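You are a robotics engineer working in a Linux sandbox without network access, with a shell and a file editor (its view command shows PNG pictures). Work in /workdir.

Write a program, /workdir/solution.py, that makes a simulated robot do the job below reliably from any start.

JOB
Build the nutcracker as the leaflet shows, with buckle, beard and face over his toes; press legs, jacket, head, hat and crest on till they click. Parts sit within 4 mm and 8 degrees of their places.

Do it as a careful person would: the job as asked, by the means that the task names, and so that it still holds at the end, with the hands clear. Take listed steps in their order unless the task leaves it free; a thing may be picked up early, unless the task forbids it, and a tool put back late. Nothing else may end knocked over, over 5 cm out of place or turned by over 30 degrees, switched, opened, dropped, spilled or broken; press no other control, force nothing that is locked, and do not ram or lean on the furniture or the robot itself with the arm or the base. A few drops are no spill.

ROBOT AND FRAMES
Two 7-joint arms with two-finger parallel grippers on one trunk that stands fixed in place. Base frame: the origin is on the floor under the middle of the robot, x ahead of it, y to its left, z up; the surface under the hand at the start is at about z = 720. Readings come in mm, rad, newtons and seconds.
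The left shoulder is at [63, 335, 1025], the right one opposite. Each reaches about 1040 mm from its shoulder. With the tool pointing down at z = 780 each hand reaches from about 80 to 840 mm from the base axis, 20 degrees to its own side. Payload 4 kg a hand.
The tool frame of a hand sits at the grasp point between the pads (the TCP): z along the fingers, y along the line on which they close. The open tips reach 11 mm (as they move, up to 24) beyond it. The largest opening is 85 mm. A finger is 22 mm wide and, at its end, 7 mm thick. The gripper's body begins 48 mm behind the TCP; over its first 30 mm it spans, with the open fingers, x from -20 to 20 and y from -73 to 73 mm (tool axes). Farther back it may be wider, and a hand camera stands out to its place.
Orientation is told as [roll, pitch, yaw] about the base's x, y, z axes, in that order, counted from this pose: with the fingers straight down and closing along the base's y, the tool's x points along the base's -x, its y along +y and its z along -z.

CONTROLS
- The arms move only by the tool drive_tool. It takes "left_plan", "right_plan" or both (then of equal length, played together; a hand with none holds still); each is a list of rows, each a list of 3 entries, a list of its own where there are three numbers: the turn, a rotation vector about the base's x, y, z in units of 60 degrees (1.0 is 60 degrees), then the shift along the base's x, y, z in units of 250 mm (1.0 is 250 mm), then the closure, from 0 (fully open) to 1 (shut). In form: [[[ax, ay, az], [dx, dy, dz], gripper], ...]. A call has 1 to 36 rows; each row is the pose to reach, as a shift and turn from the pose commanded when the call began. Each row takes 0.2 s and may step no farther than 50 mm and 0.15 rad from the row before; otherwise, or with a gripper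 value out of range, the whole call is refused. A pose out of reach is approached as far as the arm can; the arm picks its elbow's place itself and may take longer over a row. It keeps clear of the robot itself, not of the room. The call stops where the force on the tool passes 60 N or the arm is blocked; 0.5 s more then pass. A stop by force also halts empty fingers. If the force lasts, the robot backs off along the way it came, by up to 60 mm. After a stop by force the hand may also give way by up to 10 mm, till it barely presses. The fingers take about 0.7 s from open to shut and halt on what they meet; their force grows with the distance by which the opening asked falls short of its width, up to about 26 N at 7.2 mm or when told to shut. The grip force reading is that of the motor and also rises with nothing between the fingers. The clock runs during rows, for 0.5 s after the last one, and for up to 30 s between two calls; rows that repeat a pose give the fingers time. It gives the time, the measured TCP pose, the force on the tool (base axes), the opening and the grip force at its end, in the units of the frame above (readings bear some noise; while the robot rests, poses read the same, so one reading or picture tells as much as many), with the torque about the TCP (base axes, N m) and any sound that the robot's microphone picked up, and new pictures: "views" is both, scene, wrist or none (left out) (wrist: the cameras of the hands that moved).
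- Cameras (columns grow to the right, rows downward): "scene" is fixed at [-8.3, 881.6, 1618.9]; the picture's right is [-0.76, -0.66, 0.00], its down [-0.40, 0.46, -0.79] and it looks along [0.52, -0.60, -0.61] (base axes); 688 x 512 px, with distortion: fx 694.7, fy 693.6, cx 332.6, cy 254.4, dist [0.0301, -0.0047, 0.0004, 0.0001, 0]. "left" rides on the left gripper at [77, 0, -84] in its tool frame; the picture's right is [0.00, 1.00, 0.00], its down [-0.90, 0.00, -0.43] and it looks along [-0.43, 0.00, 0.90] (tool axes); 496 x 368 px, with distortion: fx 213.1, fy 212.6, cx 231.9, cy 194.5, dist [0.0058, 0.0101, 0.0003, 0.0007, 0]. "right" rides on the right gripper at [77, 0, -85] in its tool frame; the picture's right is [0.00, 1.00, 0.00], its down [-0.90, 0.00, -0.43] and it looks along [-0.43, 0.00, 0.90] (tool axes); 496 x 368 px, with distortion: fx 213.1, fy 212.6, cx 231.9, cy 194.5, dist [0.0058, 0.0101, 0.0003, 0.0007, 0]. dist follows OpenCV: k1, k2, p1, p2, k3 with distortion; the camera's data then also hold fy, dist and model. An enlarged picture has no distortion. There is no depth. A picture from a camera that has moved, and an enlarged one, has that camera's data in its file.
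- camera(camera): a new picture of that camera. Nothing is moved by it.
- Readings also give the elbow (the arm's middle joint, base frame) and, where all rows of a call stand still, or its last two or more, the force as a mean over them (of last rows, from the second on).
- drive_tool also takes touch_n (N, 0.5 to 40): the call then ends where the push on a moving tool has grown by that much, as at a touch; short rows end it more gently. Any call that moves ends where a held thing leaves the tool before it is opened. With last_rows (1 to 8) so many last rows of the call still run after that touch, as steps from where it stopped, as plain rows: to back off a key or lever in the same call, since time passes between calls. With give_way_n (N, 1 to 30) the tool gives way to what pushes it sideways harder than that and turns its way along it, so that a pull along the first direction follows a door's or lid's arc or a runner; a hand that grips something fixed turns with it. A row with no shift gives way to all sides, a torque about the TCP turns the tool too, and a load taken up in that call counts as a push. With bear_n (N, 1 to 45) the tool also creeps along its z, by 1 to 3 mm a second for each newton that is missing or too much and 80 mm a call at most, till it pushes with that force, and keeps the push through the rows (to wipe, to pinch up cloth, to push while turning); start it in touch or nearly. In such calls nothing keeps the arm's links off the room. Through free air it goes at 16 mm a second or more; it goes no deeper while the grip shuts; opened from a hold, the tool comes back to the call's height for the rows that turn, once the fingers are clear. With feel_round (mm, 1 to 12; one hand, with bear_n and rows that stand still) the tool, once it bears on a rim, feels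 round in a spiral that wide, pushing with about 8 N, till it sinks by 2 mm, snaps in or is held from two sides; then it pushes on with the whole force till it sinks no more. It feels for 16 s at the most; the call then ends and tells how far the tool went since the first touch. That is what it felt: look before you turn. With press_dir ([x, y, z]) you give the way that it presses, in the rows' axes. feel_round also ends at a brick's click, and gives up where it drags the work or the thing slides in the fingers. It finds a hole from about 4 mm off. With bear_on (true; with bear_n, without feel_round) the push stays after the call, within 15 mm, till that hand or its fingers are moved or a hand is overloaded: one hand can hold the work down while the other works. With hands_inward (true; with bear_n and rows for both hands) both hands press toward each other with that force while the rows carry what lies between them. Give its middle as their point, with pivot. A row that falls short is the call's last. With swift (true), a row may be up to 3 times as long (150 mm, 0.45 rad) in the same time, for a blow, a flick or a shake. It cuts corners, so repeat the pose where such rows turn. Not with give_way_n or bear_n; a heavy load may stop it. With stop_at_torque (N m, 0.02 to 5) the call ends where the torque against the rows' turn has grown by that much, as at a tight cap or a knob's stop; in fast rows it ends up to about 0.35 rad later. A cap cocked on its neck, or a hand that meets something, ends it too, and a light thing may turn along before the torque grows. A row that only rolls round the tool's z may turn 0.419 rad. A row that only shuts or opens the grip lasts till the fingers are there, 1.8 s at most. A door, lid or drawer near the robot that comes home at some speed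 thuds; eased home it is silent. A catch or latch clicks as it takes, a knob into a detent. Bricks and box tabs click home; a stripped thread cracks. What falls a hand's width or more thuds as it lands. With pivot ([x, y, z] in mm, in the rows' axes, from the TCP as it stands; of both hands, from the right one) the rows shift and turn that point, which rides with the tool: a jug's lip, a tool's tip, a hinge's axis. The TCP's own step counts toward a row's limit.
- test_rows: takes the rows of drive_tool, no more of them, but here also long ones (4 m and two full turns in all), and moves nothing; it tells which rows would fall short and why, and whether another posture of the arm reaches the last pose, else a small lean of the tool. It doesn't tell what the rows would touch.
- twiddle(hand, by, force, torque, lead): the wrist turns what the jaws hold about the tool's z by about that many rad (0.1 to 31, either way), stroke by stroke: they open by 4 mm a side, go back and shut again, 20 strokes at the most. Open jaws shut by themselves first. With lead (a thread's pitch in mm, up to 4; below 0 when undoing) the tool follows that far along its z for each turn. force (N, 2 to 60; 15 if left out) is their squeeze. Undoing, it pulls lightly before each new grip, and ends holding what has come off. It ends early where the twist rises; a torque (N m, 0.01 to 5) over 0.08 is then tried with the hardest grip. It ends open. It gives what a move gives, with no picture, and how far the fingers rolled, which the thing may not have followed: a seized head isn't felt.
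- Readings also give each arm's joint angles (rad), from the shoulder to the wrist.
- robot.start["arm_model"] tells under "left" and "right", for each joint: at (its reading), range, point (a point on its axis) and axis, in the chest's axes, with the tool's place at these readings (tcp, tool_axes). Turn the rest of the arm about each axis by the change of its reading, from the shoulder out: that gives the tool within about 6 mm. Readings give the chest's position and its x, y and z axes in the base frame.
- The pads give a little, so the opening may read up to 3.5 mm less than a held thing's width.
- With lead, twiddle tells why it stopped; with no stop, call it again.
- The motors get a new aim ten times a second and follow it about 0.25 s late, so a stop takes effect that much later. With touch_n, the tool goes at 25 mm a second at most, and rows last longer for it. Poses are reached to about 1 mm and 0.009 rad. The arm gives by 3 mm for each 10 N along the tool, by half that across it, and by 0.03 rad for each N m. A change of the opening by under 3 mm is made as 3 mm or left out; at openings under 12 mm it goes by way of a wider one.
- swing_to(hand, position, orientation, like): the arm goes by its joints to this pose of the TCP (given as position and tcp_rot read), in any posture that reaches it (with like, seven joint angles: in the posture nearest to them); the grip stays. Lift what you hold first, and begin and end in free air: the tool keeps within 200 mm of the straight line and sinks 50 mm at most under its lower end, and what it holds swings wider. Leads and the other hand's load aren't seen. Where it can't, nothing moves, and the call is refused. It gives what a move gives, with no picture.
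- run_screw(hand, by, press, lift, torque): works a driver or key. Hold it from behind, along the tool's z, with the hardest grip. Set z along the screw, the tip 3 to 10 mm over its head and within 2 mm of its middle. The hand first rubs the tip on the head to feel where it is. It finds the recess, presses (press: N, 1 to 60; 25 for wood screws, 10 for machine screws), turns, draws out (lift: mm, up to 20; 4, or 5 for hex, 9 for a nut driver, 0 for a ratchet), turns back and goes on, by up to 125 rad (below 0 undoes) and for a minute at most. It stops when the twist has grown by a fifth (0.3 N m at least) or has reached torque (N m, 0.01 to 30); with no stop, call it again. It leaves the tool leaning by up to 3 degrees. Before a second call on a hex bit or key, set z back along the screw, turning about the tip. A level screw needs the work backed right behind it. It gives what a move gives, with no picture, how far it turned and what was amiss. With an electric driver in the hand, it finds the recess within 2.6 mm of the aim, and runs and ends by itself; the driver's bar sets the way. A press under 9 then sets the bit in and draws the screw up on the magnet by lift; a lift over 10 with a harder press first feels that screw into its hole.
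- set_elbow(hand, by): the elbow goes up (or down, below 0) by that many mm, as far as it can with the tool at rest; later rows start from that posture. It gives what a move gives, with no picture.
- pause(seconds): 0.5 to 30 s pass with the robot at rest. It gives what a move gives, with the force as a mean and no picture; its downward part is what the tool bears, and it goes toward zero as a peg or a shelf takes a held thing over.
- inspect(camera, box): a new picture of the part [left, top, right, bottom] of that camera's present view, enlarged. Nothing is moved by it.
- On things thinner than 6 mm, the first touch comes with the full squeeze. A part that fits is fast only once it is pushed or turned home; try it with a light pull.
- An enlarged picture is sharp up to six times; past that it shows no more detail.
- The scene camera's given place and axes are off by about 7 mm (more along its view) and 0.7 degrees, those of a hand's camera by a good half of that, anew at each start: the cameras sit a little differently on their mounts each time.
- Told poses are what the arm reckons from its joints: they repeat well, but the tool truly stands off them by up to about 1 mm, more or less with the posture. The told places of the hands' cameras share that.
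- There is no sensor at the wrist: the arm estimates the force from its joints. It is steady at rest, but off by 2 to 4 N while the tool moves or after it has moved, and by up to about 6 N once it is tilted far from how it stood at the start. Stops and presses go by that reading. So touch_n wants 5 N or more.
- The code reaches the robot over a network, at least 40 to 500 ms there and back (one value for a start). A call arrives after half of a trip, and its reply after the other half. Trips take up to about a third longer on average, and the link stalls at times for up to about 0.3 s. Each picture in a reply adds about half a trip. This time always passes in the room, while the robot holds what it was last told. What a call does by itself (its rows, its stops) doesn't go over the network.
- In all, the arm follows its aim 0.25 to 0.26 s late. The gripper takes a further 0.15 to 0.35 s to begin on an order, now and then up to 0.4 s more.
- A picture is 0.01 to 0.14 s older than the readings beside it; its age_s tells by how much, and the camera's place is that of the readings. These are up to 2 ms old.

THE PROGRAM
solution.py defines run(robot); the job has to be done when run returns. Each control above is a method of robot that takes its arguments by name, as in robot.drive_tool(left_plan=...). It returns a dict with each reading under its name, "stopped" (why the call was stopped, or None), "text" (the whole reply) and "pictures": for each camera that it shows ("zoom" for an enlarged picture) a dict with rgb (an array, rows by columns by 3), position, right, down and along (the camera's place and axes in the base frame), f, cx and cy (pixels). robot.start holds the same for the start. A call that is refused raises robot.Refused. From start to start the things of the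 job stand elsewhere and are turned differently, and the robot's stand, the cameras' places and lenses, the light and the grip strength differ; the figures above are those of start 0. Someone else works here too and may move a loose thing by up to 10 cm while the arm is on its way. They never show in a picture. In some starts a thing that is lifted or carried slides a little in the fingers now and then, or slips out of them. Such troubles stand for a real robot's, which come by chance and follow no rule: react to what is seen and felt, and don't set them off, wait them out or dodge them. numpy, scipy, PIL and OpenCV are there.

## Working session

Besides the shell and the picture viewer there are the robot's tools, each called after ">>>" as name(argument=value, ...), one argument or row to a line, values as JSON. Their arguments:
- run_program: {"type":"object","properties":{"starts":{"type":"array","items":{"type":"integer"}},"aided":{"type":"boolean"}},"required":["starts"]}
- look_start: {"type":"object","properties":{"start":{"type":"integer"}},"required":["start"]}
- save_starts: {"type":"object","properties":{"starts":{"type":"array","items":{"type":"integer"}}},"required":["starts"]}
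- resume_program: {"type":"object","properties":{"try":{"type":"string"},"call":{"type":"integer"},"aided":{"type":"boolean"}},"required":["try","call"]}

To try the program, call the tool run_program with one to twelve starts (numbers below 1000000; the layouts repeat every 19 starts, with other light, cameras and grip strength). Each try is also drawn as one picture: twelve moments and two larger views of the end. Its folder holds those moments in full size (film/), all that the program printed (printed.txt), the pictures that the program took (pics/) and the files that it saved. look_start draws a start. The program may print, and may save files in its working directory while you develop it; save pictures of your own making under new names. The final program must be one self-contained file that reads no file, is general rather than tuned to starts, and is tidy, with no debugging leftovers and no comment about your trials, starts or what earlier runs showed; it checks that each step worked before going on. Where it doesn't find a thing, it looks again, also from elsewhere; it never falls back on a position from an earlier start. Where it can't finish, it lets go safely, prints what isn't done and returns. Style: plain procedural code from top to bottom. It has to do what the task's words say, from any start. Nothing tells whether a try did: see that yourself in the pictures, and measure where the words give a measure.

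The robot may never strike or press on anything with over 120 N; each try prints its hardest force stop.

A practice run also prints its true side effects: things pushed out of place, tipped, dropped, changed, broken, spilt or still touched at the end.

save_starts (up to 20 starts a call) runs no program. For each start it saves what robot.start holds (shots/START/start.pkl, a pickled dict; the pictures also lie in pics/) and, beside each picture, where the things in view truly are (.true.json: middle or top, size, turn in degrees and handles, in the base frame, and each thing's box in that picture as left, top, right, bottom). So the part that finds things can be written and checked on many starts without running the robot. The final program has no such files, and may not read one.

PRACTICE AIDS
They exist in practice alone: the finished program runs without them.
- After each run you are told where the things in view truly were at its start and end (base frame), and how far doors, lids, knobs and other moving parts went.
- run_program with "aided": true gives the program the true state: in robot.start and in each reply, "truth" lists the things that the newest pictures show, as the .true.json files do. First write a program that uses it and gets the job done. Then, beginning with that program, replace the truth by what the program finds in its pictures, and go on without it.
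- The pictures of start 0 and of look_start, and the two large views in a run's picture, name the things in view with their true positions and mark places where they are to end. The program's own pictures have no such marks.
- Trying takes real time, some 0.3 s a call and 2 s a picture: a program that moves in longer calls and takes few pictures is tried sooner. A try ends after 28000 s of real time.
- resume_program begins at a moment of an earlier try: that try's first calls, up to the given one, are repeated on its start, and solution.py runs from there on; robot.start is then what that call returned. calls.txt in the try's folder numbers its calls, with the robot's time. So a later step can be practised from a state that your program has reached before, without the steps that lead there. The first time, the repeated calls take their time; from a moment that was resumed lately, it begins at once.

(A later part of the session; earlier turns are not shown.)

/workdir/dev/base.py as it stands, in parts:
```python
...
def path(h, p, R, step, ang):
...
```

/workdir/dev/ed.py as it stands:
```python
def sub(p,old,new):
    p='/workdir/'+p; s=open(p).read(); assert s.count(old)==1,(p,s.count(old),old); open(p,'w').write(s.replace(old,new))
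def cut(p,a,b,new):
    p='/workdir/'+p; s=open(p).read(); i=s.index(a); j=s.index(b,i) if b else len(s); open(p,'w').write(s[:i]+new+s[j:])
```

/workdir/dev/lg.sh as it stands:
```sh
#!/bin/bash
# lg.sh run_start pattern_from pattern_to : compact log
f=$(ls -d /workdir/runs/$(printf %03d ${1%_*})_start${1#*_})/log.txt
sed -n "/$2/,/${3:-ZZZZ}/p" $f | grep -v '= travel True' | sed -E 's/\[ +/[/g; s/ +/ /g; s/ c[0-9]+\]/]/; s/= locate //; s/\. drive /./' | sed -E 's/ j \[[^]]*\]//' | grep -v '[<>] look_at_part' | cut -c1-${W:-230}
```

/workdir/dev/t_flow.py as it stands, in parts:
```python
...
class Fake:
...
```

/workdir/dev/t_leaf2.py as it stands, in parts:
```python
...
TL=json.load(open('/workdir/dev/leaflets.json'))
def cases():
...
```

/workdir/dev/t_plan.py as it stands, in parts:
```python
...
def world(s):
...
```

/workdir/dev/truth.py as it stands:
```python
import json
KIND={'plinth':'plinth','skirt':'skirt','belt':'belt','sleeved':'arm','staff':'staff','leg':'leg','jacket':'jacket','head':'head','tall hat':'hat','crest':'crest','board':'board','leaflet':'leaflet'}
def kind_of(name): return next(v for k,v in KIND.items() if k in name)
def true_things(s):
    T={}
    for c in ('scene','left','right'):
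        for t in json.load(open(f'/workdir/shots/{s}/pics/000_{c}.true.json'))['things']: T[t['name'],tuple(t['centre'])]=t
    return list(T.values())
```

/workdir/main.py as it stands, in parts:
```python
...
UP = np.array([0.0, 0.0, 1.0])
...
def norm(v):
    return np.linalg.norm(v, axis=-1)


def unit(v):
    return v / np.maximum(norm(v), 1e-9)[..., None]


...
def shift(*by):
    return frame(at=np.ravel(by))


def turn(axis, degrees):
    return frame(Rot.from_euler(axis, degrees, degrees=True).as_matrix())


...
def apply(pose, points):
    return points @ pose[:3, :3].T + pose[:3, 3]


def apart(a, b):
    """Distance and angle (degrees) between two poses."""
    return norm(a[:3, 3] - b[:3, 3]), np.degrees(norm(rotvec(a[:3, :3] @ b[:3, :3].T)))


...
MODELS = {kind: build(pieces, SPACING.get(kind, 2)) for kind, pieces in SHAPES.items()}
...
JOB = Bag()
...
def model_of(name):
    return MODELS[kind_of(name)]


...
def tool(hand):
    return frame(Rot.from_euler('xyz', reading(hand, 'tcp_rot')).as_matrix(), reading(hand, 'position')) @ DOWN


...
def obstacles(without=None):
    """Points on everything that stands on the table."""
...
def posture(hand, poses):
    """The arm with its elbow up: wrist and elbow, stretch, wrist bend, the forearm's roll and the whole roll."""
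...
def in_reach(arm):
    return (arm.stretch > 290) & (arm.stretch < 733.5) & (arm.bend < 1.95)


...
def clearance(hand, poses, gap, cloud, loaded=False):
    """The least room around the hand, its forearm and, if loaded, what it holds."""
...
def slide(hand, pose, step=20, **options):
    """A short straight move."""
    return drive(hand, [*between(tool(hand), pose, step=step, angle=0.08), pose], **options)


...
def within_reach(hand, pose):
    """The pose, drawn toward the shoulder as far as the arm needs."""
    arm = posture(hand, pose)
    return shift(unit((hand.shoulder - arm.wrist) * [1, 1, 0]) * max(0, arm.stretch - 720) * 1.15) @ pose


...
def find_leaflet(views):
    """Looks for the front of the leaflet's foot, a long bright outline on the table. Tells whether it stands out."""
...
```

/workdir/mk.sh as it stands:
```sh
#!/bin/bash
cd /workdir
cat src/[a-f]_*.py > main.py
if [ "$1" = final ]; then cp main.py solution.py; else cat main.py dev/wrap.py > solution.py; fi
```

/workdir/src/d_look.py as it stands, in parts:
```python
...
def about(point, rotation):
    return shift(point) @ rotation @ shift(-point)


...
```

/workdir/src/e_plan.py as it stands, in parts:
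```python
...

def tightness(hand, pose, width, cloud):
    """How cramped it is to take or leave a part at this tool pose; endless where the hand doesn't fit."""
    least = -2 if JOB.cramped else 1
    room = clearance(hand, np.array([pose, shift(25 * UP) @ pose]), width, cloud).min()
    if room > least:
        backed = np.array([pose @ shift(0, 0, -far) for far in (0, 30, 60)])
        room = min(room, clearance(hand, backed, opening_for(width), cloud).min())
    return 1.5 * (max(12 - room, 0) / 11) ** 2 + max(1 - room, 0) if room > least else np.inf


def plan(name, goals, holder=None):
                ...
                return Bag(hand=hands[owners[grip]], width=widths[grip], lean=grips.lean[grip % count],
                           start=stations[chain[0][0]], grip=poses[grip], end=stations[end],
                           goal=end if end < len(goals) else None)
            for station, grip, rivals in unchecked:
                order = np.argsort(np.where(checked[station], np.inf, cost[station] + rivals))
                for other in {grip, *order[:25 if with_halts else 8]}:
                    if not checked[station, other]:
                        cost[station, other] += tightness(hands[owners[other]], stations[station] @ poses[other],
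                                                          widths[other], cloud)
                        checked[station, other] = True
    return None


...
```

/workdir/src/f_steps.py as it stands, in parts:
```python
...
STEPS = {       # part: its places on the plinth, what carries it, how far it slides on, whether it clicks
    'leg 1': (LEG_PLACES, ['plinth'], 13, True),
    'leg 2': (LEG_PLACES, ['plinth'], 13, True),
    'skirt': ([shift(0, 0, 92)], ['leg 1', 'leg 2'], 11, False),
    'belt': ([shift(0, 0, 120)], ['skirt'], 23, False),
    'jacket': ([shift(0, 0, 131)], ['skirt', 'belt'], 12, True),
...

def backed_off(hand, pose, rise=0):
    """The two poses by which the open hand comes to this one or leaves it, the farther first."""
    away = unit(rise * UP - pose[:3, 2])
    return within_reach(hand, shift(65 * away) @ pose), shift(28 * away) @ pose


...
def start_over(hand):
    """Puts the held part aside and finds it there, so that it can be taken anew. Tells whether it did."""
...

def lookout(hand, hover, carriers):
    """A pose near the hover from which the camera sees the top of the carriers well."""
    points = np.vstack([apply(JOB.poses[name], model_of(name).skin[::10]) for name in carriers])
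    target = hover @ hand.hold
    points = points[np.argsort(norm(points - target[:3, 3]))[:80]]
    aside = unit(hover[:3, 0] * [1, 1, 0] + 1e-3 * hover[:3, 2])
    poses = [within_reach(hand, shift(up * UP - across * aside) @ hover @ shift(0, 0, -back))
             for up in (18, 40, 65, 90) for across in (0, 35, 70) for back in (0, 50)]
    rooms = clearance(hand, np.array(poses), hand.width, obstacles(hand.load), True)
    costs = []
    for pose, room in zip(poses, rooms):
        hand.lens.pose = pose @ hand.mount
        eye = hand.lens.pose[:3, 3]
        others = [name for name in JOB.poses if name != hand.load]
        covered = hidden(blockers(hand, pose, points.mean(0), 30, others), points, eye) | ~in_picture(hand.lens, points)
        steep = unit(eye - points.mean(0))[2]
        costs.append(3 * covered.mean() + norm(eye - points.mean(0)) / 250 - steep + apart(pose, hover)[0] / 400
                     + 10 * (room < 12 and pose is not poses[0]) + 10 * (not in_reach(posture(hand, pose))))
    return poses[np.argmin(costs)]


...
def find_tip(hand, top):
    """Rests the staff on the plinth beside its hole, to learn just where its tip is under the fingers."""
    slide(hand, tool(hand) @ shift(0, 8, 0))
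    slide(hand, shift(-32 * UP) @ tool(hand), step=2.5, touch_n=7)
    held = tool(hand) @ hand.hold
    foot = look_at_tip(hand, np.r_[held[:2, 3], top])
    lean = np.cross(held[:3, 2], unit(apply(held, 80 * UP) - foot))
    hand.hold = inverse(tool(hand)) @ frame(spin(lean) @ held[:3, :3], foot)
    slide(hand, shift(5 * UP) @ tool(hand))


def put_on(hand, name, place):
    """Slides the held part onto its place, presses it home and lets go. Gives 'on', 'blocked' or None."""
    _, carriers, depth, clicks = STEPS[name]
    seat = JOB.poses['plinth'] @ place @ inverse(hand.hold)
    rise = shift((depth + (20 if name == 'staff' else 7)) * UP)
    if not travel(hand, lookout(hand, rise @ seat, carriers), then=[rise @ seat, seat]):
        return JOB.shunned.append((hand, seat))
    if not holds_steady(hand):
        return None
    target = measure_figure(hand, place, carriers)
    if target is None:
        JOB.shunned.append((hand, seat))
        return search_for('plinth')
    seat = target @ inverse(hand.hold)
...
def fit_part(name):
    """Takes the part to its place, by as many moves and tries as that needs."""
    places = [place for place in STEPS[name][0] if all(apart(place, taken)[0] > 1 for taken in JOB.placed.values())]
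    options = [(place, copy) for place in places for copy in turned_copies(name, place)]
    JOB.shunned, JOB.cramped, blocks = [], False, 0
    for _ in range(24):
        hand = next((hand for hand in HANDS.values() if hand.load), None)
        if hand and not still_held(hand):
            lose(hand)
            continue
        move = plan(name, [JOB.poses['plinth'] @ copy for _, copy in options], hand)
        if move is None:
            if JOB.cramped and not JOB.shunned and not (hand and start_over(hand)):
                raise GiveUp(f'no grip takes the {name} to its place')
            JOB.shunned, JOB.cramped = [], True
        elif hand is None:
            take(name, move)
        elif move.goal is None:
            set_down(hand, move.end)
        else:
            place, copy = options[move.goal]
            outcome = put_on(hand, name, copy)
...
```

```bash
cd /workdir && python3 - <<'E'
import sys; sys.path.insert(0,'dev')
from ed import *
sub('src/e_plan.py','''def tightness(hand, pose, width, cloud):
    """How cramped it is to take or leave a part at this tool pose; endless where the hand doesn't fit."""
    least = -2 if JOB.cramped else 1
    room = clearance(hand, np.array([pose, shift(25 * UP) @ pose]), width, cloud).min()
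''','''def tightness(hand, pose, width, cloud, rise=25):
    """How cramped it is to take or leave a part at this tool pose and to rise from it; endless where the hand doesn't fit."""
    least = -2 if JOB.cramped else 1
    room = clearance(hand, np.array([pose, shift(rise * UP) @ pose]), width, cloud).min()
''')
sub('src/e_plan.py','''                                                          widths[other], cloud)
''','''                                                          widths[other], cloud, hover(name) if station < len(goals) else 25)
''')
sub('src/f_steps.py','''def backed_off(hand, pose, rise=0):''','''def hover(name):
    """How far above its place a part is held before it goes on."""
    return STEPS[name][2] + (20 if name == 'staff' else 7)


def backed_off(hand, pose, rise=0):''')
sub('src/f_steps.py','''    rise = shift((depth + (20 if name == 'staff' else 7)) * UP)
''','''    rise = shift(hover(name) * UP)
''')
sub('src/f_steps.py','''def lookout(hand, hover, carriers):
    """A pose near the hover from which the camera sees the top of the carriers well."""
    points = np.vstack([apply(JOB.poses[name], model_of(name).skin[::10]) for name in carriers])
    target = hover @ hand.hold
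    points = points[np.argsort(norm(points - target[:3, 3]))[:80]]
    aside = unit(hover[:3, 0] * [1, 1, 0] + 1e-3 * hover[:3, 2])
    poses = [within_reach(hand, shift(up * UP - across * aside) @ hover @ shift(0, 0, -back))
''','''def lookout(hand, above, carriers):
    """A pose near this one above the carriers from which the camera sees their top well."""
    points = np.vstack([apply(JOB.poses[name], model_of(name).skin[::10]) for name in carriers])
    target = above @ hand.hold
    points = points[np.argsort(norm(points - target[:3, 3]))[:80]]
    aside = unit(above[:3, 0] * [1, 1, 0] + 1e-3 * above[:3, 2])
    poses = [within_reach(hand, shift(up * UP - across * aside) @ above @ shift(0, 0, -back))
''')
sub('src/f_steps.py','''steep + apart(pose, hover)[0] / 400
                     + 10 * (room < 12 and pose is not poses[0]) + 10 * (not in_reach(posture(hand, pose))))
''','''steep + apart(pose, above)[0] / 400
                     + 10 * (room < 12) - min(room, 0) * 10 + 10 * (not in_reach(posture(hand, pose))))
''')
sub('src/f_steps.py','''    slide(hand, tool(hand) @ shift(0, 8, 0))
''','''    sides = np.array([tool(hand) @ shift(0, side, 0) for side in (8, -8)])
    rooms = [clearance(hand, shift(-down * UP) @ sides, hand.width, obstacles('staff')) for down in (0, 20)]
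    slide(hand, sides[np.minimum(*rooms).argmax()])
''')
sub('src/f_steps.py','''            if JOB.cramped and not JOB.shunned and not (hand and start_over(hand)):
                raise''','''            if JOB.cramped and hand and start_over(hand):
                continue
            if JOB.cramped and not JOB.shunned:
                raise''')
sub('src/f_steps.py','for _ in range(24):','for _ in range(30):')
E
./mk.sh; cat dev/flow_all.sh; cat dev/t_flow.py; cat dev/t_jit.py
```

```text
#!/bin/bash
cd /workdir; export OMP_NUM_THREADS=1
python3 dev/t_flow.py 0 2 4 6 8 10 12 14 16 18 "$@" > /tmp/pl1.txt 2>&1 & python3 dev/t_flow.py 1 3 5 7 9 11 13 15 17 "$@" > /tmp/pl2.txt 2>&1; wait; cat /tmp/pl1.txt /tmp/pl2.txt | sort -n
"""Runs the real step logic on a kinematic stand-in (no pictures, no physics)."""
import sys,time,pickle,warnings; warnings.simplefilter("ignore"); sys.path.insert(0,'/workdir'); sys.path.insert(0,'/workdir/dev')
import main as M
from main import *
from t_plan import world
np.set_printoptions(precision=0,suppress=True,linewidth=200)
LOG=[]; ST=Bag(width=0,far=0)
class Fake:
    class Refused(Exception): pass
    def __init__(s): s.r=dict(JOB.reply,stopped=None,text=''); s.tw={h:None for h in HANDS}
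    def put(s,h,T):
        tw=posture(HANDS[h],T).twist; s.tw[h]=tw if s.tw[h] is None else s.tw[h]+wrap(tw-s.tw[h])
        s.r[h+'_position']=T[:3,3].tolist(); s.r[h+'_tcp_rot']=Rot.from_matrix((T@DOWN)[:3,:3]).as_euler('xyz').tolist()
        s.r[h+'_joint angles']=[0,.5,0,1.5,0,1,HANDS[h].side*s.tw[h]]
    def drive_tool(s,**k):
        h='left' if 'left_plan' in k else 'right'; T0=tool(HANDS[h]); s.r=dict(s.r,text='')
        last=T0
        for a,d,g in k[h+'_plan']:
            T=frame(spin(np.array(a)*np.radians(60))@T0[:3,:3],T0[:3,3]+np.array(d)*250); s.put(h,T); ST.far+=apart(T,last)[0]; last=T
        s.r[h+'_finger_gap']=ST.width if g==1 else 85*(1-g)
        if 'bear_n' in k: s.r['text']='snap'
        return s.r
    def test_rows(s,**k): return dict(text='every row is in reach')
    def pause(s,**k): return s.r
    def swing_to(s,hand,position,orientation,like): s.tw[hand]=None; s.put(hand,frame(Rot.from_euler('xyz',orientation).as_matrix(),position)@DOWN); LOG.append('swing'); return s.r
M.look_at_part=lambda hand,name,*a:True
M.look_at_load=lambda hand,*a:True
M.measure_figure=lambda hand,place,c:JOB.poses['plinth']@place
def _sits(hand,name,wanted):
    JOB.poses[name]=wanted
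    if kind_of(name)=='arm' or PUSH:
        ok=M.stand_to_see(hand,name,wanted,[(0.4, 1, 0.7), (0.4, -1, 0.7), (1, 0, 0.7)] if kind_of(name)=='arm' else [(0.7, -1, 0.9), (-0.7, -1, 0.9)])
        LOG.append('see%.0f'%np.degrees(np.arcsin(unit(apply(tool(hand),hand.mount[:3,3])-apply(wanted,model_of(name).middle))[2])) if ok else 'NOSEE')
    if PUSH and name!='belt': LOG.append('push' if M.push_down(name,10) else 'NOPUSH')
    return Bag(pose=wanted,high=0,right=True)
M.look_at_place=_sits
PUSH='-p' in sys.argv
_plan,_travel=M.plan,M.travel
def plan(name,goals,holder=None):
    m=_plan(name,goals,holder)
    if m and not holder:
        ST.width=m.width; LOG.append(f"{m.hand.name[0]}{m.width:.0f}/{np.degrees(np.arccos(-(m.start@m.grip)[2,2].clip(-1,1))):.0f}"+(f'L{m.lean}' if m.lean else '')+('h' if m.goal is None else ''))
    return m
def travel(hand,goal,*a,**k):
    r=_travel(hand,goal,*a,**k)
    if not r:
        LOG.append('X'+sys._getframe(1).f_code.co_name)
        if DEBUG: pickle.dump((vars(JOB)|dict(robot=None),HANDS,hand.name,goal),open('/tmp/fail.pkl','wb')); raise SystemExit(' '.join(LOG))
    return r
M.plan,M.travel=plan,travel
DEBUG='-d' in sys.argv
def sim(s,only):
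    world(s); JOB.robot=Fake(); LOG.clear(); t0=time.time(); ST.far=0
    for h in HANDS.values(): JOB.robot.put(h.name,shift(575,300*h.side,1025)@turn('y',-28)@turn('z',180)@DOWN)
    JOB.reply=JOB.robot.r
    try:
        for name in STEPS:
            if only and kind_of(name) not in only:
                JOB.placed[name]=STEPS[name][0][name.endswith('2')]; JOB.poses[name]=JOB.poses['plinth']@JOB.placed[name]; continue
            LOG.append('|'+name[:3]); M.fit_part(name)
        for h in HANDS.values(): M.park(h)
    except GiveUp as e: LOG.append('GIVEUP '+str(e))
    out=[]
    for x in LOG:
        if out and out[-1].rstrip('+')==x: out[-1]+='+'
        else: out.append(x)
    print(s,' '.join(out)[:620],f'({time.time()-t0:.0f}s {ST.far/1000:.0f}m)',flush=True)
if __name__=='__main__':
    only=[a for a in sys.argv[1:] if a.isalpha()]
    for s in [int(a) for a in sys.argv[1:] if a.isdigit()] or range(19): sim(s,only)
"""Planner under jittered poses: least room at take/leave, NONE counts."""
import sys,time,warnings; warnings.simplefilter('ignore'); sys.path.insert(0,'/workdir'); sys.path.insert(0,'/workdir/dev')
import main as M
from main import *
SPARE=14
from t_plan import world
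rng=np.random.default_rng(int(time.time())); G={}
def jit(T,s,a): return shift(*rng.normal(0,s,2),rng.normal(0,0.5))@about(T[:3,3],turn('z',rng.normal(0,a)))@T
def sim(s,only,n):
    res={}
    for k in range(n):
        world(s); JOB.grips=G
        for name in list(JOB.poses):
            JOB.poses[name]=jit(JOB.poses[name],2 if name=='leaflet' else 1,0.5 if name in('leaflet','board') else 1.5)
            if name=='crest': JOB.poses[name]=JOB.poses[name]@turn('z',rng.uniform(0,360))
        for name in STEPS:
            places=[p for p in STEPS[name][0] if all(p is not t for t in JOB.placed.values())]
            options=[(p,c) for p in places for c in turned_copies(name,p)]; place=places[0]; txt=''
            for _ in range(4 if not only or kind_of(name) in only else 0):
                m=plan(name,[JOB.poses['plinth']@c for _,c in options])
                if m is None: JOB.cramped=True; txt+='C'; m=plan(name,[JOB.poses['plinth']@c for _,c in options]); JOB.cramped=False
                if m is None: txt+='NONE'; break
                room=clearance(m.hand,(m.start@m.grip)[None],min(m.width+SPARE,85),obstacles(name))[0]
                txt+=f"{m.hand.name[0]}{m.width:.0f}/{np.degrees(np.arccos(-(m.start@m.grip)[2,2].clip(-1,1))):.0f}{'L%d'%abs(m.lean) if m.lean else ''}r{room:.0f}"+('+' if m.goal is None else '')
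                JOB.poses[name]=m.end
                if m.goal is not None: place=options[m.goal][0]; break
            JOB.placed[name]=place; JOB.poses[name]=JOB.poses['plinth']@place
            if txt: res.setdefault(name,[]).append(txt)
    print(s,' | '.join(f"{k[:3]}: "+(' '.join(v) if '-v' in sys.argv or any('NONE' in x for x in v) else v[0]) for k,v in res.items()),flush=True)
if __name__=='__main__':
    only=[a for a in sys.argv[1:] if a.isalpha()]; n=next((int(a[2:]) for a in sys.argv if a.startswith('-n')),4)
    for s in [int(a) for a in sys.argv[1:] if a.isdigit()] or range(19): sim(s,only,n)
```

```bash
cd /workdir && python3 - <<'E'
import sys; sys.path.insert(0,'dev')
from ed import *
sub('src/f_steps.py','''                     + 10 * (room < 12) - min(room, 0) * 10 + 10 * (not in_reach(posture(hand, pose))))
    return poses[np.argmin(costs)]
''','''                     + 10 * (room < (1 if pose is poses[0] else 12)) + 10 * (not in_reach(posture(hand, pose))))
    return poses[np.argmin(costs)] if min(costs) < 9 else above
''')
sub('dev/t_flow.py','M.look_at_load=','M.find_tip=lambda *a:None\nM.look_at_load=')
sub('dev/t_flow.py',"    world(s); JOB.robot=Fake()","""    world(s); rng=np.random.default_rng(int(time.time()))
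    if '-j' in sys.argv:
        for name in list(JOB.poses): T=JOB.poses[name]; JOB.poses[name]=shift(*rng.normal(0,1.5,2),rng.normal(0,0.5))@about(T[:3,3],turn('z',rng.normal(0,0.5 if name in('leaflet','board') else 1.5)))@T
    JOB.robot=Fake()""")
E
./mk.sh; sed -n 1,25p dev/t_plan.py | cut -c1-200
```

```text
import pickle,numpy as np,sys,glob,time,re
sys.path.insert(0,'/workdir'); sys.path.insert(0,'/workdir/dev')
import main as M
from main import *
SPARE=14
from truth import true_things, kind_of as tk
np.set_printoptions(precision=0,suppress=True,linewidth=200)
def world(s):
    begin(Bag(start=pickle.load(open(f'/workdir/shots/{s}/start.pkl','rb'))))
    T={tk(t['name']):t for t in true_things(s)}
    for k in ['leaflet','board','plinth',*LOOSE]:
        if k not in T:
            t=__import__('json').load(open('/workdir/dev/leaflets.json'))[str(s)] if k=='leaflet' else dict(centre=[770,420,775],yaw=-90,tilt=0) if k=='board' else None
            if t is None: continue
        else: t=T[k]
        if t['tilt']>45: R=turn('z',t['yaw']+(128.5 if k=='jacket' else 180))@lying(k,-175.6 if k=='jacket' else 0)[0]
        else: R=turn('z',t['yaw'])
        c=apply(R,MODELS[k].middle)
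        JOB.poses[k]=shift(t['centre'][0]-c[0],t['centre'][1]-c[1],720)@R
    JOB.poses.update({part: JOB.poses['board'] @ place for part, place in ON_BOARD.items()})
    M.JOB.top=M.table_top()
def sim(s,only=None):
    world(s); out=[]
    for name in STEPS:
        if name not in JOB.poses: continue
```

```bash
cd /workdir && cat > /tmp/c.py <<'E'
import sys; sys.path.insert(0,'/workdir/dev')
from t_leaf2 import *
new=dict(TL)
for run,s,views in cases():
    if 'name' in TL[str(s)]: continue
    if find_leaflet(views):
        p=JOB.poses['leaflet']; new[str(s)]=dict(centre=apply(p,MODELS['leaflet'].middle).tolist(),yaw=float(np.degrees(np.arctan2(p[1,0],p[0,0]))),tilt=0)
json.dump(new,open('/workdir/dev/leaflets.json','w'))
E
python3 /tmp/c.py; ls dev/hook.py 2>/dev/null; cp main.py /tmp/main_flow.py; (nohup dev/flow_all.sh -j > /tmp/flow.txt 2>&1 &)
```

```text
(no output)
```

>>> run_program(
  starts=[11,12,13,14,16,17],
  aided=true,
)

```text
start 11: the program ran to its end; ended at 625 s after 387 calls; force stops 0; side effects: none; picture: runs/031_start11/film.png
truly, at the start (base frame, mm): nutcracker plinth middle [651.0, 182.0, 738.0], turned -96.0 degrees; coat skirt middle [702.0, 21.0, 746.0], turned -63.0 degrees; buckled belt middle [667.0, 515.0, 746.0], turned -78.0 degrees; sleeved arm middle [753.0, 455.0, 795.0], turned -78.0 degrees; sleeved arm middle [740.0, 517.0, 795.0], turned 102.0 degrees; parade staff middle [611.0, 498.0, 810.0], turned -78.0 degrees; booted leg middle [602.0, 394.0, 780.0], turned -78.0 degrees; booted leg middle [661.0, 406.0, 780.0], turned -78.0 degrees; braided jacket middle [587.0, -72.0, 747.0], turned 69.0 degrees; painted head middle [671.0, -228.0, 746.0], turned -58.0 degrees; tall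 hat middle [836.0, -210.0, 744.0], turned -105.0 degrees; hat crest middle [717.0, -82.0, 729.0], turned 27.0 degrees; nutcracker parts board middle [673.0, 470.0, 775.0], turned -78.0 degrees
truly, at the end (base frame, mm): nutcracker plinth middle [652.0, 182.0, 738.0], turned -96.0 degrees; coat skirt middle [740.0, 174.0, 759.0], turned 78.0 degrees; buckled belt middle [745.0, 174.0, 765.0], turned -102.0 degrees; sleeved arm middle [775.0, 203.0, 779.0], turned 79.0 degrees; sleeved arm middle [762.0, 140.0, 787.0], turned -103.0 degrees; parade staff middle [626.0, 232.0, 813.0], turned -51.0 degrees; booted leg middle [650.0, 167.0, 784.0], turned -141.0 degrees; booted leg middle [653.0, 196.0, 784.0], turned -112.0 degrees; braided jacket middle [781.0, 170.0, 791.0], turned -101.0 degrees; painted head middle [814.0, 169.0, 835.0], turned -103.0 degrees; tall hat middle [845.0, 166.0, 861.0], turned -139.0 degrees; hat crest middle [865.0, 165.0, 882.0], turned -91.0 degrees; nutcracker parts board middle [673.0, 470.0, 775.0], turned -78.0 degrees
The crest has clicked on but seems out of place.
All parts are on, but these seem out of place: crest, arm 1, arm 2.

start 12: the program ran to its end; ended at 840 s after 414 calls; force stops 0; side effects: none; picture: runs/031_start12/film.png
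truly, at the start (base frame, mm): nutcracker plinth middle [664.0, 26.0, 738.0], turned -81.0 degrees; coat skirt middle [615.0, 196.0, 746.0], turned -77.0 degrees; buckled belt middle [692.0, 429.0, 746.0], turned -82.0 degrees; sleeved arm middle [774.0, 363.0, 795.0], turned -82.0 degrees; sleeved arm middle [765.0, 426.0, 795.0], turned 98.0 degrees; parade staff middle [635.0, 416.0, 810.0], turned -82.0 degrees; booted leg middle [619.0, 312.0, 780.0], turned -82.0 degrees; booted leg middle [679.0, 321.0, 780.0], turned -82.0 degrees; braided jacket middle [718.0, -390.0, 747.0], turned -139.0 degrees; painted head middle [662.0, -160.0, 746.0], turned 75.0 degrees; tall hat middle [808.0, -234.0, 744.0], turned 14.0 degrees; hat crest middle [825.0, -320.0, 729.0], turned 174.0 degrees; nutcracker parts board middle [695.0, 384.0, 775.0], turned -82.0 degrees
truly, at the end (base frame, mm): nutcracker plinth middle [664.0, 26.0, 738.0], turned -81.0 degrees; coat skirt middle [664.0, 26.0, 838.0], turned -83.0 degrees; buckled belt middle [663.0, 26.0, 846.0], turned -83.0 degrees; sleeved arm middle [667.0, -5.0, 874.0], turned -84.0 degrees; sleeved arm middle [661.0, 58.0, 874.0], turned 96.0 degrees; parade staff middle [630.0, 68.0, 812.0], turned -55.0 degrees; booted leg middle [666.0, 12.0, 784.0], turned -127.0 degrees; booted leg middle [662.0, 40.0, 784.0], turned -113.0 degrees; braided jacket middle [669.0, 27.0, 890.0], turned -84.0 degrees; painted head middle [661.0, 26.0, 944.0], turned -85.0 degrees; tall hat middle [664.0, 26.0, 984.0], turned -44.0 degrees; hat crest middle [664.0, 26.0, 1013.0], turned -85.0 degrees; nutcracker parts board middle [695.0, 384.0, 775.0], turned -82.0 degrees
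The jacket slipped out of the right hand.
The nutcracker is built.

start 13: the program ran to its end; ended at 584 s after 364 calls; force stops 0; side effects: none; picture: runs/031_start13/film.png
truly, at the start (base frame, mm): nutcracker plinth middle [654.0, 76.0, 738.0], turned 41.0 degrees; coat skirt middle [723.0, -174.0, 746.0], turned -2.0 degrees; buckled belt middle [699.0, 403.0, 746.0], turned -81.0 degrees; sleeved arm middle [781.0, 338.0, 795.0], turned -81.0 degrees; sleeved arm middle [771.0, 401.0, 795.0], turned 99.0 degrees; parade staff middle [642.0, 389.0, 810.0], turned -81.0 degrees; booted leg middle [627.0, 286.0, 780.0], turned -81.0 degrees; booted leg middle [686.0, 295.0, 780.0], turned -81.0 degrees; braided jacket middle [629.0, -111.0, 747.0], turned -122.0 degrees; painted head middle [601.0, -353.0, 746.0], turned 139.0 degrees; tall hat middle [630.0, -204.0, 744.0], turned -115.0 degrees; hat crest middle [768.0, -290.0, 729.0], turned 163.0 degrees; nutcracker parts board middle [702.0, 358.0, 775.0], turned -81.0 degrees; nutcracker leaflet middle [869.0, -38.0, 853.0], turned -89.0 degrees
truly, at the end (base frame, mm): nutcracker plinth middle [655.0, 75.0, 738.0], turned 41.0 degrees; coat skirt middle [655.0, 76.0, 838.0], turned 40.0 degrees; buckled belt middle [655.0, 74.0, 846.0], turned 40.0 degrees; sleeved arm middle [679.0, 96.0, 874.0], turned 40.0 degrees; sleeved arm middle [630.0, 55.0, 874.0], turned -140.0 degrees; parade staff middle [637.0, 24.0, 812.0], turned -49.0 degrees; booted leg middle [666.0, 85.0, 784.0], turned -169.0 degrees; booted leg middle [644.0, 66.0, 784.0], turned -124.0 degrees; braided jacket middle [652.0, 79.0, 890.0], turned 40.0 degrees; painted head middle [657.0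, 73.0, 944.0], turned 39.0 degrees; tall hat middle [655.0, 76.0, 984.0], turned 167.0 degrees
The nutcracker is built.

start 14: the program ran to its end; ended at 603 s after 379 calls; force stops 0; side effects: none; picture: runs/031_start14/film.png
truly, at the start (base frame, mm): nutcracker plinth middle [646.0, 34.0, 738.0], turned -140.0 degrees; coat skirt middle [672.0, -127.0, 746.0], turned -20.0 degrees; buckled belt middle [713.0, 414.0, 746.0], turned -96.0 degrees; sleeved arm middle [776.0, 330.0, 795.0], turned -96.0 degrees; sleeved arm middle [782.0, 393.0, 795.0], turned 84.0 degrees; parade staff middle [654.0, 415.0, 810.0], turned -96.0 degrees; booted leg middle [613.0, 319.0, 780.0], turned -96.0 degrees; booted leg middle [673.0, 312.0, 780.0], turned -96.0 degrees; braided jacket middle [585.0, -245.0, 747.0], turned 96.0 degrees; painted head middle [643.0, -409.0, 746.0], turned 2.0 degrees; tall hat middle [897.0, -294.0, 744.0], turned -66.0 degrees; hat crest middle [737.0, -258.0, 729.0], turned 9.0 degrees; nutcracker parts board middle [704.0, 369.0, 775.0], turned -96.0 degrees
truly, at the end (base frame, mm): nutcracker plinth middle [647.0, 34.0, 738.0], turned -140.0 degrees; coat skirt middle [647.0, 34.0, 838.0], turned -139.0 degrees; buckled belt middle [646.0, 35.0, 846.0], turned -139.0 degrees; sleeved arm middle [623.0, 14.0, 874.0], turned -139.0 degrees; sleeved arm middle [670.0, 55.0, 874.0], turned 41.0 degrees; parade staff middle [664.0, 86.0, 812.0], turned -93.0 degrees; booted leg middle [635.0, 25.0, 784.0], turned 160.0 degrees; booted leg middle [658.0, 43.0, 784.0], turned 54.0 degrees; braided jacket middle [650.0, 31.0, 890.0], turned -139.0 degrees; painted head middle [644.0, 37.0, 944.0],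 turned -139.0 degrees; tall hat middle [647.0, 34.0, 984.0], turned 31.0 degrees; hat crest middle [647.0, 34.0, 1013.0], turned -168.0 degrees
The crest slipped out of the right hand.
The nutcracker is built.

start 16: the program ran to its end; ended at 604 s after 364 calls; force stops 0; side effects: none; picture: runs/031_start16/film.png
truly, at the start (base frame, mm): nutcracker plinth middle [636.0, 218.0, 738.0], turned -15.0 degrees; coat skirt middle [687.0, 82.0, 746.0], turned -117.0 degrees; buckled belt middle [715.0, 482.0, 746.0], turned -105.0 degrees; sleeved arm middle [764.0, 390.0, 795.0], turned -105.0 degrees; sleeved arm middle [780.0, 451.0, 795.0], turned 75.0 degrees; parade staff middle [657.0, 492.0, 810.0], turned -105.0 degrees; booted leg middle [602.0, 403.0, 780.0], turned -105.0 degrees; booted leg middle [661.0, 387.0, 780.0], turned -105.0 degrees; braided jacket middle [614.0, -361.0, 747.0], turned 96.0 degrees; painted head middle [637.0, -97.0, 746.0], turned -9.0 degrees; tall hat middle [845.0, -217.0, 744.0], turned 76.0 degrees; hat crest middle [694.0, 7.0, 729.0], turned 164.0 degrees; nutcracker parts board middle [700.0, 439.0, 775.0], turned -105.0 degrees
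truly, at the end (base frame, mm): nutcracker plinth middle [636.0, 218.0, 738.0], turned -15.0 degrees; coat skirt middle [637.0, 218.0, 838.0], turned 165.0 degrees; buckled belt middle [637.0, 217.0, 846.0], turned -15.0 degrees; sleeved arm middle [606.0, 227.0, 874.0], turned 165.0 degrees; sleeved arm middle [667.0, 210.0, 874.0], turned -15.0 degrees; parade staff middle [584.0, 203.0, 812.0], turned 14.0 degrees; booted leg middle [650.0, 214.0, 784.0], turned -89.0 degrees; booted leg middle [622.0, 222.0, 784.0], turned -135.0 degrees; braided jacket middle [638.0, 223.0, 890.0], turned -15.0 degrees; painted head middle [636.0, 215.0, 944.0], turned -16.0 degrees; tall hat middle [637.0, 218.0, 984.0], turned 46.0 degrees; hat crest middle [637.0, 218.0, 1013.0], turned -137.0 degrees; nutcracker parts board middle [700.0, 439.0, 775.0], turned -105.0 degrees
All parts are on, but these seem out of place: arm 2.

start 17: the program ran to its end; ended at 643 s after 370 calls; force stops 0; side effects: none; picture: runs/031_start17/film.png
truly, at the start (base frame, mm): nutcracker plinth middle [632.0, 140.0, 738.0], turned -110.0 degrees; coat skirt middle [612.0, -113.0, 746.0], turned 102.0 degrees; buckled belt middle [671.0, 446.0, 746.0], turned -96.0 degrees; sleeved arm middle [734.0, 362.0, 795.0], turned -96.0 degrees; sleeved arm middle [740.0, 425.0, 795.0], turned 84.0 degrees; parade staff middle [612.0, 447.0, 810.0], turned -96.0 degrees; booted leg middle [571.0, 350.0, 780.0], turned -96.0 degrees; booted leg middle [631.0, 344.0, 780.0], turned -96.0 degrees; braided jacket middle [602.0, -208.0, 758.0], turned -107.0 degrees; painted head middle [725.0, -239.0, 746.0], turned 126.0 degrees; tall hat middle [841.0, -242.0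, 744.0], turned -165.0 degrees; hat crest middle [799.0, -387.0, 729.0], turned -129.0 degrees; nutcracker parts board middle [662.0, 401.0, 775.0], turned -96.0 degrees
truly, at the end (base frame, mm): nutcracker plinth middle [632.0, 140.0, 738.0], turned -110.0 degrees; coat skirt middle [632.0, 140.0, 838.0], turned -109.0 degrees; buckled belt middle [631.0, 141.0, 846.0], turned -109.0 degrees; sleeved arm middle [622.0, 111.0, 874.0], turned -109.0 degrees; sleeved arm middle [642.0, 170.0, 874.0], turned 71.0 degrees; parade staff middle [622.0, 194.0, 812.0], turned -66.0 degrees; booted leg middle [627.0, 126.0, 784.0], turned -170.0 degrees; booted leg middle [637.0, 154.0, 784.0], turned 56.0 degrees; braided jacket middle [636.0, 139.0, 890.0], turned -109.0 degrees; painted head middle [629.0, 142.0, 944.0], turned -108.0 degrees; tall hat middle [632.0, 140.0, 984.0], turned 145.0 degrees; hat crest middle [632.0, 140.0, 1013.0], turned -80.0 degrees; nutcracker parts board middle [663.0, 401.0, 775.0], turned -96.0 degrees
The nutcracker is built.
```

```bash
cd /workdir; cat /tmp/flow.txt | cut -c1-330; W=200 dev/lg.sh 31_11 'fit_part hat' 'fit_part staff' | head -70
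```

```text
0 |leg l25/12 |leg l25/0 |ski l18/0 |bel l52/0 |jac r67/37h l56/0 |arm l22/3 see34 |arm l22/9 see57 |hea r48/12h l48/5 |hat l56/25 |cre r19/1 |sta l9/63 (72s 17m)
1 |leg l25/12 |leg l25/0 |ski l18/12 |bel l52/0 |jac r58/31h r67/37 |arm l22/2 see34 |arm l22/9 see30 |hea r48/38 |hat l56/5 |cre r19/2 |sta l9/38 (58s 16m)
2 |leg l25/12 |leg l25/12 |ski r18/0 |bel l52/0 |jac r67/24 |arm l22/22 see57 |arm l22/3 see34 |hea r48/12 |hat r56/12 |cre r19/2 |sta l9/76 (134s 16m)
3 |leg l25/12 |leg l25/0 |ski r18/12 |bel l52/0 |jac r56/12 |arm l22/8L-8 see27 |arm l22/8L-8 see26 |hea r48/38 |hat r56/25 |cre r19/1 |sta r9/50 (99s 16m)
4 |leg l25/12 |leg l25/0 |ski l18/12 |bel l52/0 |jac l67/5 |arm l22/2 see30 |arm l22/9 see27 |hea r48/25 |hat r56/38 |cre r28/41h l19/1 |sta l9/63 (155s 15m)
5 |leg l25/12 |leg l25/0 |ski l18/12 |bel l52/0 |jac r67/12h l56/0 |arm l22/2 see34 |arm l22/9 see30 |hea l48/5 |hat r56/38 |cre r19/2 |sta r9/50 (152s 15m)
6 |leg l25/12 |leg l25/0 |ski l18/0 |bel l52/0 |jac r67/37h l56/5 |arm l22/8 see34 |arm l22/22 see47 |hea r48/25 |hat r56/38 |cre r19/1 |sta l9/90 (204s 17m)
7 |leg l25/12 |leg l25/0 |ski r18/25 |bel l52/0 |jac r67/37h l56/12 |arm l22/8 see30 |arm l22/22 see47 |hea r48/25 |hat r56/38 |cre r19/12 |sta l9/38 (78s 17m)
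8 |leg l25/12 |leg l25/0 |ski r18/38 |bel l52/0 |jac r67/24h l56/5 |arm l22/2 see30 |arm l22/9 see49 |hea r48/25 |hat l56/5 |cre r19/1 |sta l9/38 (137s 20m)
9 |leg l25/12 |leg l25/0 |ski r18/12 |bel l52/0 |jac r67/37h l56/5 |arm l22/3 see27 |arm l22/22 see49 |hea l48/12 |hat r56/25 |cre r19/1 |sta l9/38 (103s 17m)
10 |leg l25/12 |leg l25/0 |ski l18/0 |bel l52/0 |jac r67/28h l67/37 |arm l22/3 see27 |arm l22/22 see26 |hea r48/25 |hat l56/12 |cre r28/30h l19/1 |sta l9/50 (133s 20m)
11 |leg l25/12 |leg l25/0 |ski l18/12 |bel l52/0 |jac l67/49 |arm l22/2 see30 |arm l22/2 see26 |hea l48/38 |hat r56/38 |cre r19/12 |sta l9/38 (122s 13m)
12 |leg l25/12 |leg l25/5 |ski l18/12 |bel l52/0 |jac r67/5 |arm l22/22 see47 |arm l22/8 see30 |hea r48/25 |hat r56/25 |cre r19/13h r19/1 |sta l9/38 (92s 15m)
13 |leg l25/12 |leg l25/0 |ski r18/12 |bel l52/0 |jac r67/12h l56/25 |arm l22/22 see34 |arm l22/8 see34 |hea r48/25 |hat r56/25 |cre r19/1 |sta r9/50 (99s 17m)
14 |leg l25/12 |leg l25/0 |ski r18/12 |bel l52/0 |jac r67/12 |arm l22/8 see34 |arm l22/22 see34 |hea r48/25 |hat r56/38 |cre r19/12 |sta l9/50 (52s 17m)
15 |leg l25/12 |leg l25/5 |ski r18/12 |bel l52/0 |jac r67/24 |arm l22/12L-12 see26 |arm l22/15L-12 see27 |hea r48/12 |hat l56/12 |cre r19/1 |sta l9/38 (80s 18m)
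16 |leg l25/12 |leg l25/0 |ski l18/0 |bel l52/0 |jac r67/37h l56/0 |arm l22/3 see34 |arm l22/22 see57 |hea l48/12 |hat r56/38 |cre l19/1 |sta l9/50 (58s 15m)
17 |leg l25/12 |leg l25/0 |ski l18/12 |bel l52/0 |jac l56/12 |arm l22/2 see27 |arm l22/9 see27 |hea r48/25 |hat r56/38 |cre r19/26h r19/1 |sta l9/38 (90s 14m)
18 |leg l25/12 |leg l25/0 |ski l18/0 |bel l52/0 |jac l67/24 |arm l22/12L12 see34 |arm l22/16L16 see57 |hea r48/38 |hat r56/38 |cre r19/2 |sta l9/63 (60s 13m)
[270 t448] > fit_part hat
[270 t448] = plan hat right w56.1 lean0 tilt 38 at [833. -214.3 753.6] goal 11 end [651.2 181.2 958.8][0. 0. 68.4]
[270 t448] > take hat
[272 t448] .r 11 [804.5 -242.6 805. ] F [-2.1 1. -1.3] gap 70.0 
[273 t452] f106 p85 hat q0.89 e0.92 c0.84 n3 [836.5 -209.8 720.7][-0.1 0.1 47.4] ERR [0.5 0.3 1.2] yaw 0 tilt 0/0
[273 t452] f107 p85 hat q0.89 e0.92 c0.84 n4 [836.5 -209.8 720.7][-0.1 0.1 45.8] ERR [0.6 0.3 1.2] yaw -0 tilt 0/0
[274 t452] .r 17 {'touch_n': 10} [834.4 -211.1 753.8] F [-2. -0.6 -0.3] gap 70.0 
[275 t457] f108 p86 hat q0.85 e0.93 c0.68 n3 [836.3 -209.8 721.2][0. 0.2 44.2] ERR [0.3 0.3 1.7] yaw 0 tilt 0/0
[276 t457] .r 1 [834.4 -211.3 754.3] F [-1.7 -0.4 0. ] gap 54.8 
[277 t460] .r 6 [834.6 -210.6 782. ] F [-1.8 0.3 -0.9] gap 54.8 
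[278 t461] f109 p87 hat q0.91 e0.96 c0.74 n1 [836.3 -208.9 749.3][0.2 0.2 45.1] ERR [-0.6 0.1 0.8] yaw 0 tilt 0/0
[278 t461] = look_at_load True hold [-18.1 0.1 -27.3][0.5 37.9 0.3]
[278 t461] = plan hat right w54.8 lean0 tilt 38 at [648.8 181. 991.5] goal 7 end [651.2 181.2 958.8][0. 0. 8.4]
[278 t461] > put_on right hat
[278 t461] > park left
[280 t461] .l 12 [429.6 600.2 1000. ] F [-0.1 -1.9 -0.7] gap 62.4 
[282 t465] .r 24 [756.8 -36.8 940.3] F [-1.9 -1.7 -1.7] gap 54.8 
[283 t471] .r 19 [717.4 144.4 1018.3] F [-1.1 -1.2 -1.1] gap 54.8 
[284 t476] .r 8 [712.3 184.9 1028.2] F [-0.7 1.4 -1.5] gap 54.8 
[284 t478] > holds_steady right
[285 t478] f110 p88 hat q0.88 e0.94 c0.73 n1 [714.5 185.4 995.3][0. -0.1 8.3] ERR [0.5 -0.6 0.8] yaw 0 tilt 0/0
[285 t478] = look_at_load True hold [-18.4 0.4 -27.4][0.5 37.7 0.3]
[285 t478] < holds_steady True
[286 t478] f111 p89 plinth+ q0.89 e0.83 c0.99 n5 [651.1 181.8 722.3][0.1 0.2 -97.8] ERR [-1. -0.3 2.8] yaw -2 tilt 0/0
[286 t478] = measure_figure [650.5 180.8 961.2][0.1 -0.3 7.2]
[288 t478] .r 6 [647.5 179.9 1011.5] F [-1.8 -0.5 -0.6] gap 54.8 
[288 t481] > holds_steady right
[289 t481] f112 p90 hat q0.87 e0.91 c0.81 n1 [649.8 180.5 978.8][-0.2 -0.2 7.5] ERR [-0.3 -0.4 1.3] yaw 0 tilt 0/0
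[289 t481] = look_at_load True hold [-18.2 0.6 -27.3][0.5 37.7 0.3]
[289 t481] < holds_steady True
[290 t481] .r 2 [648.7 180.7 1009.2] F [-0.7 -0.4 0.1] gap 54.8 
[291 t482] .r 8 {'touch_n': 8} [648.7 180.5 994.7] F [-0.3 0.3 1.7] gap 54.8 
[292 t484] .r 8 {'bear_n': 22} [650.5 180.4 993.2] F [-2. -2.4 21. ] gap 54.8 ['heard: snap']
[293 t487] .r 1 [650.1 180.3 993.1] F [-2.3 -0.1 -1.2] gap 69.6 
[294 t489] .r 8 [607.8 175.8 1022.2] F [-0.3 -0.4 -0.2] gap 69.6 
[294 t491] < put_on on
[294 t491] > make_sure right hat
[295 t491] f113 p91 hat q0.92 e0.94 c0.89 n1 [651.6 181.2 960.4][-0.3 -0.1 -97.8] ERR [-0.3 -0.8 0.9] yaw 0 tilt 0/0
[295 t491] = look_at_place [651.6 181.2 960.4][-0.3 -0.1 -97.8] high -0.8 right True
[295 t491] < make_sure True
[295 t491] > fit_part crest
[295 t491] = plan crest right w18.9 lean0 tilt 12 at [707.5 -85.4 749.3] goal 13 end [651.1 181.8 1001.3][0. 0. 97.2]
[295 t491] > take crest
[297 t491] .r 12 [682.6 -68.6 919.4] F [-2. -0.7 -0.8] gap 33.6 
[298 t497] .r 7 [694.9 -92.2 813. ] F [-0.8 -0.9 -0.9] gap 33.6 
[299 t499] f114 p92 crest q0.89 e0.86 c0.95 n3 [728.8 -76.1 729.5]zyz[-153. 88.4 2.6] ERR [-0.8 -0.5 0.9] yaw -0 tilt 88/88
[299 t499] f115 p92 crest q0.89 e0.85 c0.95 n39 [728.8 -76.1 729.5]zyz[-153. 88.3 1.9] ERR [-0.8 -0.5 0.9] yaw -0 tilt 88/88
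[300 t499] .r 17 {'touch_n': 10} [708.8 -85.8 749.7] F [-2.4 -2.1 0.2] gap 33.6 
[301 t503] f116 p93 crest q0.89 e0.85 c0.97 n3 [728.9 -75.6 729.7]zyz[-153.1 88.2 -0.1] ERR [-0.7 -0. 1.1] yaw 0 tilt 88/88
[302 t503] .r 1 [708.8 -85.7 750. ] F [-1.3 -2.7 -0.5] gap 18.8 
[303 t505] .r 6 [708.8 -86.2 778. ] F [-0.5 -0.8 -1.2] gap 18.8 
[304 t507] f117 p94 crest q0.89 e0.85 c0.96 n1 [728.7 -76. 757.8]zyz[-153.4 88. -0.2] ERR [-0.9 -0.3 1.3] yaw -0 tilt 88/88
[304 t507] = look_at_load True hold [-17.5 -0. -24.6]zyz[-0.3 75.5 0.1]
[304 t507] = plan crest right w18.8 lean0 tilt 76 at [653.3 162.5 1024.3] goal 13 end [651.1 181.8 1001.3][0. 0. 97.2]
[304 t507] > put_on right crest
[306 t507] .r 27 [648.6 197.2 1079.5] F [-0.1 -2.2 -1.8] gap 18.8 
[306 t514] > holds_steady right
[307 t514] f118 p95 crest q0.83 e0.87 c0.78 n1 [646.5 216.6 1056.3][-0.5 0.1 97.4] ERR [-0.6 -0.4 1.5] yaw 0 tilt 0/0
[307 t514] f119 p95 crest q0.83 e0.87 c0.78 n170 [646.5 216.7 1056.3][-0.5 0.2 97.4] ERR [-0.6 -0.3 1.5] yaw 0 tilt 1/0
[307 t514] f120 p95 crest q0.83 e0.87 c0.78 n96 [646.6 216.8 1056.4][-0.5 0.4 118.7] ERR [-0.6 -0.2 1.5] yaw -0 tilt 1/0
[307 t514] = look_at_load True hold [-17.5 -0.2 -24.7]zyz[-0.1 75.6 0.1]
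[307 t514] < holds_steady True
[308 t514] f121 p96 plinth+ q0.80 e0.87 c0.71 n5 [652.1 181.3 721.3][0.1 -0. -97.3] ERR [0. -0.7 1.8] yaw -1 tilt 0/0
[308 t514] = measure_figure [651.7 181.6 1000.2][-0.2 0.1 97.7]
[310 t514] .r 5 [653.5 162.1 1039.5] F [-0.8 -2.7 -0.6] gap 18.8 
[310 t518] > holds_steady right
[311 t518] f122 p97 crest q0.78 e0.81 c0.73 n1 [651.2 181.7 1016.4][-0.2 -0.2 97.5] ERR [-0.8 -0.3 1.5] yaw -0 tilt 0/1
[311 t518] f123 p97 crest q0.78 e0.82 c0.74 n170 [651.2 181.9 1016.4][-0.2 -0.2 97.5] ERR [-0.8 -0.2 1.6] yaw -0 tilt 0/1
[311 t518] f124 p97 crest q0.79 e0.82 c0.74 n96 [651.3 182. 1016.5][-0.4 -0.1 117.7] ERR [-0.8 -0.1 1.6] yaw -0 tilt 0/1
[311 t518] = look_at_load True hold [-17.6 -0.2 -24.8]zyz[0. 75.6 0.1]
```

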